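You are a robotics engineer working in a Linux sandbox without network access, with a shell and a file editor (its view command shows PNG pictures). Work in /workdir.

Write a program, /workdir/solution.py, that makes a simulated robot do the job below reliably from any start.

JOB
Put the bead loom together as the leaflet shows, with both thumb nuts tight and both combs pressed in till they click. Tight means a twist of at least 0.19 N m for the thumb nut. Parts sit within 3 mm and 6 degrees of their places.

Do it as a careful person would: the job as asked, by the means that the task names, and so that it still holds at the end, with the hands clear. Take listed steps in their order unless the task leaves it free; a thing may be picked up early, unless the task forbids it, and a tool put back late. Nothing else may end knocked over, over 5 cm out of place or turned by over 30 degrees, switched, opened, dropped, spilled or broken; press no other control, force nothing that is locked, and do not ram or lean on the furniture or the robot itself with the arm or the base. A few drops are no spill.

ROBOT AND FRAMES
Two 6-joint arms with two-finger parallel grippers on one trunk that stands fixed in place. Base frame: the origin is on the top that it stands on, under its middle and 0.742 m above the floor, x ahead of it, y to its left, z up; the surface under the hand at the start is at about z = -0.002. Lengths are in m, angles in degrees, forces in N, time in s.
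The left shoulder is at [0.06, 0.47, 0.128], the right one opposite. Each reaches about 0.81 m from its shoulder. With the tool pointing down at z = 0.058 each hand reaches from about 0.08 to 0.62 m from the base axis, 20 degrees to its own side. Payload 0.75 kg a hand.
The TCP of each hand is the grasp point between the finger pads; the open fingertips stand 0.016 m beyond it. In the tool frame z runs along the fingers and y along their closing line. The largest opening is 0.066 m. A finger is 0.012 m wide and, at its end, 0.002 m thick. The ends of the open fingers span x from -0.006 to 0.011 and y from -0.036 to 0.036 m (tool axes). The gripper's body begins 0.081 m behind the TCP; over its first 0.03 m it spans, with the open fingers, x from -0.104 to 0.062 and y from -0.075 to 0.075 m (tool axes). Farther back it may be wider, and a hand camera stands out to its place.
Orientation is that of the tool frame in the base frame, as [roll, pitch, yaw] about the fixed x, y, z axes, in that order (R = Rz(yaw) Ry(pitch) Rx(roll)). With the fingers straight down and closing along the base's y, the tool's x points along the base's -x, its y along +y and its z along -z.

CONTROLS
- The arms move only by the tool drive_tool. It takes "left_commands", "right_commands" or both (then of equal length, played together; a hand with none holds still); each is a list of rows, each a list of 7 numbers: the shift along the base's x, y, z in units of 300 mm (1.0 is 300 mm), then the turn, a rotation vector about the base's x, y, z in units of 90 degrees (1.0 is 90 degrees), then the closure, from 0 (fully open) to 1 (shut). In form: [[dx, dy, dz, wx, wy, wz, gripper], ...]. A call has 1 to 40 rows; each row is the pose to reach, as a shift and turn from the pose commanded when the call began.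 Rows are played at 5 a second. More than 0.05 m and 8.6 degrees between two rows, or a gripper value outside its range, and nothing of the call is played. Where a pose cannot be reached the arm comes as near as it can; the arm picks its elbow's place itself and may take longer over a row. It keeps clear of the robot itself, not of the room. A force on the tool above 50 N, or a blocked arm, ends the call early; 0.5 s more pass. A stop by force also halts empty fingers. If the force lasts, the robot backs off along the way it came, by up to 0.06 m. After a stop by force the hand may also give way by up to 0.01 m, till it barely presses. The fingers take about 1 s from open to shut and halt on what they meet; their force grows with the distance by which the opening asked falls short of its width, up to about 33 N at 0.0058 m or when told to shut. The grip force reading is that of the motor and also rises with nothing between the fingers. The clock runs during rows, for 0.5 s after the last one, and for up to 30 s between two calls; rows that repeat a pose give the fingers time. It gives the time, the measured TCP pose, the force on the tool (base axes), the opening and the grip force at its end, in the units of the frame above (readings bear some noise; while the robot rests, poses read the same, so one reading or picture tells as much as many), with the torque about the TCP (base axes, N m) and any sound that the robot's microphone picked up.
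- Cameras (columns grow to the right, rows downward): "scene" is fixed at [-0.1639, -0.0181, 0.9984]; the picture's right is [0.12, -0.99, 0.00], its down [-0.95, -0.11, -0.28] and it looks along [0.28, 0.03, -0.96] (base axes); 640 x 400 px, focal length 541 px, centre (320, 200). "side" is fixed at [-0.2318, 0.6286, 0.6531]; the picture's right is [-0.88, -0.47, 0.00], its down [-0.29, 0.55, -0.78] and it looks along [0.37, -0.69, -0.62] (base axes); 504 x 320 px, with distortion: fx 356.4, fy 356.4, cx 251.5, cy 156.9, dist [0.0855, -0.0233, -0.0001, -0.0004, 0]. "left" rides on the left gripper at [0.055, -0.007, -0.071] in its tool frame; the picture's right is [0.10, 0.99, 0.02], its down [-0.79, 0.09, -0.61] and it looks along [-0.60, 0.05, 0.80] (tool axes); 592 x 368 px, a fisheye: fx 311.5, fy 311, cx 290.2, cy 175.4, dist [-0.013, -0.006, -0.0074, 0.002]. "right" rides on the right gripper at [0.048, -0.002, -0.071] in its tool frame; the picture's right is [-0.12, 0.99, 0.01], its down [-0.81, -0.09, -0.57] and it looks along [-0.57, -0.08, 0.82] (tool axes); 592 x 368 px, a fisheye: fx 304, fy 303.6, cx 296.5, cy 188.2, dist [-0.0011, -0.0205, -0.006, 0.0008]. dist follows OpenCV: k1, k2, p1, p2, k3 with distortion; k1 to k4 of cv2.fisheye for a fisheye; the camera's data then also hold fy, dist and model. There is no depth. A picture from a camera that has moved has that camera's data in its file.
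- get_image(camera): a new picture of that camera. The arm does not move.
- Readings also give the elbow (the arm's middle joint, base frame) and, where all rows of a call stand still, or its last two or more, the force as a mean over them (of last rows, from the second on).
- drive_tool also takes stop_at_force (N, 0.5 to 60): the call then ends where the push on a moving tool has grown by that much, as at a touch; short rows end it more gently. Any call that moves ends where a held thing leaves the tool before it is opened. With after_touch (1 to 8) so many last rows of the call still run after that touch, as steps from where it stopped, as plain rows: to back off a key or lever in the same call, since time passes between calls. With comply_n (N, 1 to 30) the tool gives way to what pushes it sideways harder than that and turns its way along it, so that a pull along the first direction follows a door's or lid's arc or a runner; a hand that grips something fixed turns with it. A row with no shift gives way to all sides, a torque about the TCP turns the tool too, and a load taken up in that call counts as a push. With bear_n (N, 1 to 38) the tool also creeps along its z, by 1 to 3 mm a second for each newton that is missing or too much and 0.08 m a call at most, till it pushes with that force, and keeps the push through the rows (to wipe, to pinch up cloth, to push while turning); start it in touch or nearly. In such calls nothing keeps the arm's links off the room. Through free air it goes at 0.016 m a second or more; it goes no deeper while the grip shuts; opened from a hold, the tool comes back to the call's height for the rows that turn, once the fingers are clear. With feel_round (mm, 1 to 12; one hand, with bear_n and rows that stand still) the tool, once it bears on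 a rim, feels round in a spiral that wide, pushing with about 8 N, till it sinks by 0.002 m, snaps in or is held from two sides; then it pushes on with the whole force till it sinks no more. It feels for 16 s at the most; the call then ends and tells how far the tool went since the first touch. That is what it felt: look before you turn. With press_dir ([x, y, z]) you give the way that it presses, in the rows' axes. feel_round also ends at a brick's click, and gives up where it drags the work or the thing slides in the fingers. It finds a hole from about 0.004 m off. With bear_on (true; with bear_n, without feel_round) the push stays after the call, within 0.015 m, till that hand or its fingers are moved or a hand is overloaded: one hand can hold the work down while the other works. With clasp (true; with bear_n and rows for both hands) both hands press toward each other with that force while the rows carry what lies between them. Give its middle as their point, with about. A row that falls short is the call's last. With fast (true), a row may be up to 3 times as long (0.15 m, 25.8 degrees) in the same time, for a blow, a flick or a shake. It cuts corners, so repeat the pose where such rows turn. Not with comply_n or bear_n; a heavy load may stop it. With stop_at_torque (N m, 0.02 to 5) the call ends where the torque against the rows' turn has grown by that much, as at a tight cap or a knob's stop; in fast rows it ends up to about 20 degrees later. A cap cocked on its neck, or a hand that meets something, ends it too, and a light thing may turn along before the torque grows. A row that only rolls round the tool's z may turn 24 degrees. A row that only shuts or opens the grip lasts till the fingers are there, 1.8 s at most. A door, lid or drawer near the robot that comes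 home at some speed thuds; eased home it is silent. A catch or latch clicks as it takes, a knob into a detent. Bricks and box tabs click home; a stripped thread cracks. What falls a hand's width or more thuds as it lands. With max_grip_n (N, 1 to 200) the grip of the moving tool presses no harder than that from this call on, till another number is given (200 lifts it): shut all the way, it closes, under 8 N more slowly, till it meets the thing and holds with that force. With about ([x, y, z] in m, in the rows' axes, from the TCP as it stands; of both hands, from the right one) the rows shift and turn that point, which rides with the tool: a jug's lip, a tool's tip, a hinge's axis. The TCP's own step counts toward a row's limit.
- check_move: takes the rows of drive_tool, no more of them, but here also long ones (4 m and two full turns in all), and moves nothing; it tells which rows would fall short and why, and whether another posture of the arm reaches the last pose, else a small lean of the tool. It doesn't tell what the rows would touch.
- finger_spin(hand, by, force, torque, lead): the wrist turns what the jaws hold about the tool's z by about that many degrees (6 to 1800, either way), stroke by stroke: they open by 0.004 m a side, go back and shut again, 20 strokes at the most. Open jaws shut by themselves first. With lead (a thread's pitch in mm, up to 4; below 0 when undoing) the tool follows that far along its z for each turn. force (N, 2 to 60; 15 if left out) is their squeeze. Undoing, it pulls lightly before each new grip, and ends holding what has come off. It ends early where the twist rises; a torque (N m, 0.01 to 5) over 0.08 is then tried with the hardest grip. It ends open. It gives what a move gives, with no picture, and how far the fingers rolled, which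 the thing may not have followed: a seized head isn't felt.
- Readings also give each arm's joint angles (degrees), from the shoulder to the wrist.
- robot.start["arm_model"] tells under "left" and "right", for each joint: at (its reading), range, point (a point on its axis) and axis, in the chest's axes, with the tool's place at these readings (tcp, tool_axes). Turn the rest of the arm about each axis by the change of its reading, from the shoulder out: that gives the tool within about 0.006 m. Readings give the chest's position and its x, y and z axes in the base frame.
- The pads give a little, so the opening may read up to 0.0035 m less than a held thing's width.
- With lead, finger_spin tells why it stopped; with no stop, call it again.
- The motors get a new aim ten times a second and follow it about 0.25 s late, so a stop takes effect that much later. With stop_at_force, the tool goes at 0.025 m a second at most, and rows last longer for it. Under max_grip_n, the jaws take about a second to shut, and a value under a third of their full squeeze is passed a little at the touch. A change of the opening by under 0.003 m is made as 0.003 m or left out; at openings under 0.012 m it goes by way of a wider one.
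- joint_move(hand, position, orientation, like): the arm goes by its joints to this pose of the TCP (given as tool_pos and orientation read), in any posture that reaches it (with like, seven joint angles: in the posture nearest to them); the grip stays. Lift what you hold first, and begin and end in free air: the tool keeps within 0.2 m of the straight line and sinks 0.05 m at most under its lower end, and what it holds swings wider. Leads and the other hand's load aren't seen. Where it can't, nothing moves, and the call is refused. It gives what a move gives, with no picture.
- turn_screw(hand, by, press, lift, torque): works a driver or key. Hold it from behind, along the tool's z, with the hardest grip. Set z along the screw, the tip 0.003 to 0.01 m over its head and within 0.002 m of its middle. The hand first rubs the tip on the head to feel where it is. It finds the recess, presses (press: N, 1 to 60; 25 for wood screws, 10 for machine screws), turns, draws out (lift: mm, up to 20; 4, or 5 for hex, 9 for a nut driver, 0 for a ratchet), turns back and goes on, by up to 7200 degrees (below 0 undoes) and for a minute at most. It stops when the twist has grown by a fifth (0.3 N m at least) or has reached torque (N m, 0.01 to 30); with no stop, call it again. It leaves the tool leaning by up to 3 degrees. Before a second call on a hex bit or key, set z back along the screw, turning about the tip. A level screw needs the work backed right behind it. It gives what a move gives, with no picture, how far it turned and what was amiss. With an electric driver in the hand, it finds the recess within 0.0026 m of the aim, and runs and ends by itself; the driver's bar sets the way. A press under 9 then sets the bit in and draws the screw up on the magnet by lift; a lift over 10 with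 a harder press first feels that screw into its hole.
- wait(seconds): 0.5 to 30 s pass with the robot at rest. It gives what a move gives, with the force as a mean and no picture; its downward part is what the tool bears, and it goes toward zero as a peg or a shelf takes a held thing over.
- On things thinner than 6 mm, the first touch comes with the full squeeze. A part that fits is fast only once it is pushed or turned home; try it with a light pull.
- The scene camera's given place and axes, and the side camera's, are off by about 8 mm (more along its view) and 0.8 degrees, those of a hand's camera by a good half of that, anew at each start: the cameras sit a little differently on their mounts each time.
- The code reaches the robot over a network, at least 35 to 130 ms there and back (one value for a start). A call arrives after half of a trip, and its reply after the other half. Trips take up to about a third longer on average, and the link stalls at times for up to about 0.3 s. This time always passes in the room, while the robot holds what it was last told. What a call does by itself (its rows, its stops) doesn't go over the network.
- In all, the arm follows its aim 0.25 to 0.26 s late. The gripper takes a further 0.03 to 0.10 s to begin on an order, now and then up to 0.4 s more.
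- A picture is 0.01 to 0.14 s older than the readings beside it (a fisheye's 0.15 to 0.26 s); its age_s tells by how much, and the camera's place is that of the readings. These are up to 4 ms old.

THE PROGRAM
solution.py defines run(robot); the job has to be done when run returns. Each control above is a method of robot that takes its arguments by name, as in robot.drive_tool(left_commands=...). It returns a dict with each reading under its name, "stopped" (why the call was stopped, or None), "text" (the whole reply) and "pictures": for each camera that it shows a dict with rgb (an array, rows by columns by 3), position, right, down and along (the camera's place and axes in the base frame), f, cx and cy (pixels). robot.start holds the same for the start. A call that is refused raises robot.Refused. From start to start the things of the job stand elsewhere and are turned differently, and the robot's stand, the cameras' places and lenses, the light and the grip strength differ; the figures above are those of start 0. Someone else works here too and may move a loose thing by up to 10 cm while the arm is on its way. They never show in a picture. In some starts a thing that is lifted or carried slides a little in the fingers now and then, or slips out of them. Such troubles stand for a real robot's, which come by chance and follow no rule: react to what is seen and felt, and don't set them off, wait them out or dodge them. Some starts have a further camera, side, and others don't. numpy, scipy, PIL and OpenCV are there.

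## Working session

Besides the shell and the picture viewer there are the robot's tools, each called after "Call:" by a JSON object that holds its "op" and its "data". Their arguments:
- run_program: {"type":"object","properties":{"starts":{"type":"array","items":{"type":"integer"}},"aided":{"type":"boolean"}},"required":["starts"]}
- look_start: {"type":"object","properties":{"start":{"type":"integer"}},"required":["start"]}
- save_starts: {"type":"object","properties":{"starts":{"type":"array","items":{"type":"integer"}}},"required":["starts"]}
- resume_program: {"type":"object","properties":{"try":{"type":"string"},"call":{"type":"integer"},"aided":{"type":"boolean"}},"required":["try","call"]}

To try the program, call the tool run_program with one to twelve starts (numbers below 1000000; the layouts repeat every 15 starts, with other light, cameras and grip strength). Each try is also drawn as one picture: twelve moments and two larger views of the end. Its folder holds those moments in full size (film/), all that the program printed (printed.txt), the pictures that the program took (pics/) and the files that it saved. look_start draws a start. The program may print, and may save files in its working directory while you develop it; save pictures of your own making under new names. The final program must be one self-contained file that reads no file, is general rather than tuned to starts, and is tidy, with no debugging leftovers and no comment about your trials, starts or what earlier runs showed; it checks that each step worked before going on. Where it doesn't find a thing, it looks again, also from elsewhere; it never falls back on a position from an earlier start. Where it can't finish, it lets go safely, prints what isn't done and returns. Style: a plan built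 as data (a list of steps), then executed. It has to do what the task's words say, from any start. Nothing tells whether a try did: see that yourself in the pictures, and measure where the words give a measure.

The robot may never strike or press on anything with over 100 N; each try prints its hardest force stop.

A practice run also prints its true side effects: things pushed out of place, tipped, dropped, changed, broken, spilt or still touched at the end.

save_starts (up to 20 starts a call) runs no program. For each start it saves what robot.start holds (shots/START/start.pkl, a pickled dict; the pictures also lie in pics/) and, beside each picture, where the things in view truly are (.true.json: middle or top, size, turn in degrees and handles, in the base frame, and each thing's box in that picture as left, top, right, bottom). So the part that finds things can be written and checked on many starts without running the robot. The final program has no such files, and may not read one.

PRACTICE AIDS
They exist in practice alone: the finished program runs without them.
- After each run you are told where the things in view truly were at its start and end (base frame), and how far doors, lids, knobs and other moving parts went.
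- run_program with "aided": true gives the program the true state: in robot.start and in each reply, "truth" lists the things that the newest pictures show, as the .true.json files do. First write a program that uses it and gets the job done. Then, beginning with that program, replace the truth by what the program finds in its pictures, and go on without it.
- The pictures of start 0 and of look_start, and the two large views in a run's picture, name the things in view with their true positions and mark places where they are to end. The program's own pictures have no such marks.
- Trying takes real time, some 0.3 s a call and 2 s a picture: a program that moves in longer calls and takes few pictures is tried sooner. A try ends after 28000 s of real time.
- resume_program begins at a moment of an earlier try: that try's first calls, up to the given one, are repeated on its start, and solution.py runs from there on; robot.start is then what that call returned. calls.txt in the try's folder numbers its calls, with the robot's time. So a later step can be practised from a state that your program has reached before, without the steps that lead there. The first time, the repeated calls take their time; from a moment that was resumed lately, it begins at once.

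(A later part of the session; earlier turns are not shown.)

View /tmp/m.jpg

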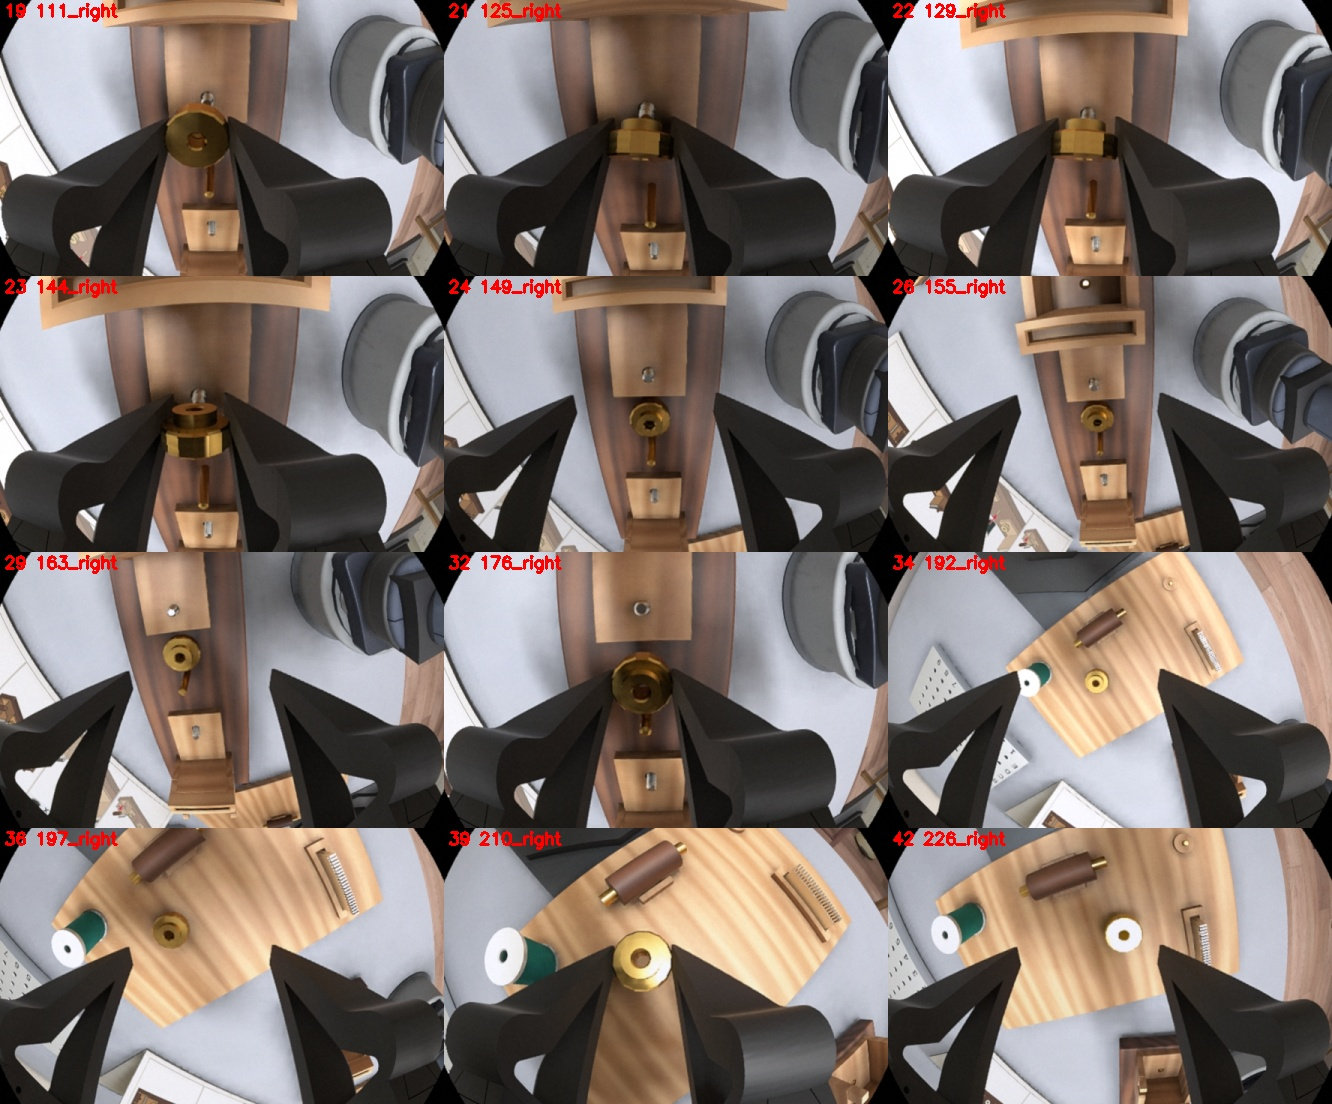

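```bash
cd /workdir && head -24 solution.py; grep -n -i -E "trial|earlier|debug|practice|start [0-9]|TODO" solution.py; grep -n "print(" solution.py; cmp solution.py runs/028_start82/solution.py && echo "tested file is the final file"
```

```text
"""Puts the bead loom together: ends, thumb nuts, combs, rollers and spool.

Edge models of the parts are fitted to the pictures. One Kalman filter holds the places of
all things, their common size and the errors of the cameras and arms. Lengths are in mm,
angles in degrees, and poses are 4 x 4 matrices in the base frame.
"""
import itertools
import re
from typing import NamedTuple

import cv2
import numpy as np
from scipy.spatial import ConvexHull
from scipy.spatial.transform import Rotation

SIDES = {"right": -1, "left": 1}
RAD = np.pi / 180
WHOLE_ARM, NO_ELBOW, WRIST = np.array([[1, 1, 1, 1, 1, 1], [0, 1, 0, 1, 1, 1], [0, 0, 0, 1, 1, 1]], bool)


# ---------------------------------------------------------------- geometry

def pose(shift=(0, 0, 0), turn=(0, 0, 0)):
    """The pose with this position and this rotation vector."""
734:        def merit(trials, slack):
735:            moved = pixels + (np.float32(trials) @ basis).reshape(len(trials), -1, 2)
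736:            return picture.match(moved, sketch.normals[some], slack).mean(1) - 0.003 * (trials ** 2).sum(1)
742:            trials = crowd[:, None] + noise
743:            merits = merit(trials.reshape(-1, len(sizes)), slack).reshape(len(crowd), -1)
745:            crowd = trials[order, merits.argmax(1)[order]]
1060:                    print(f"Heard the {side} comb {sound}.")
1617:        print(f"The {nut.name} took a twist of {max(twists):.2f} N m.")
1690:            print("Trouble:", trouble)
1748:    print("Not done: " + ", ".join(undone) if undone else "The loom is together.")
tested file is the final file
```

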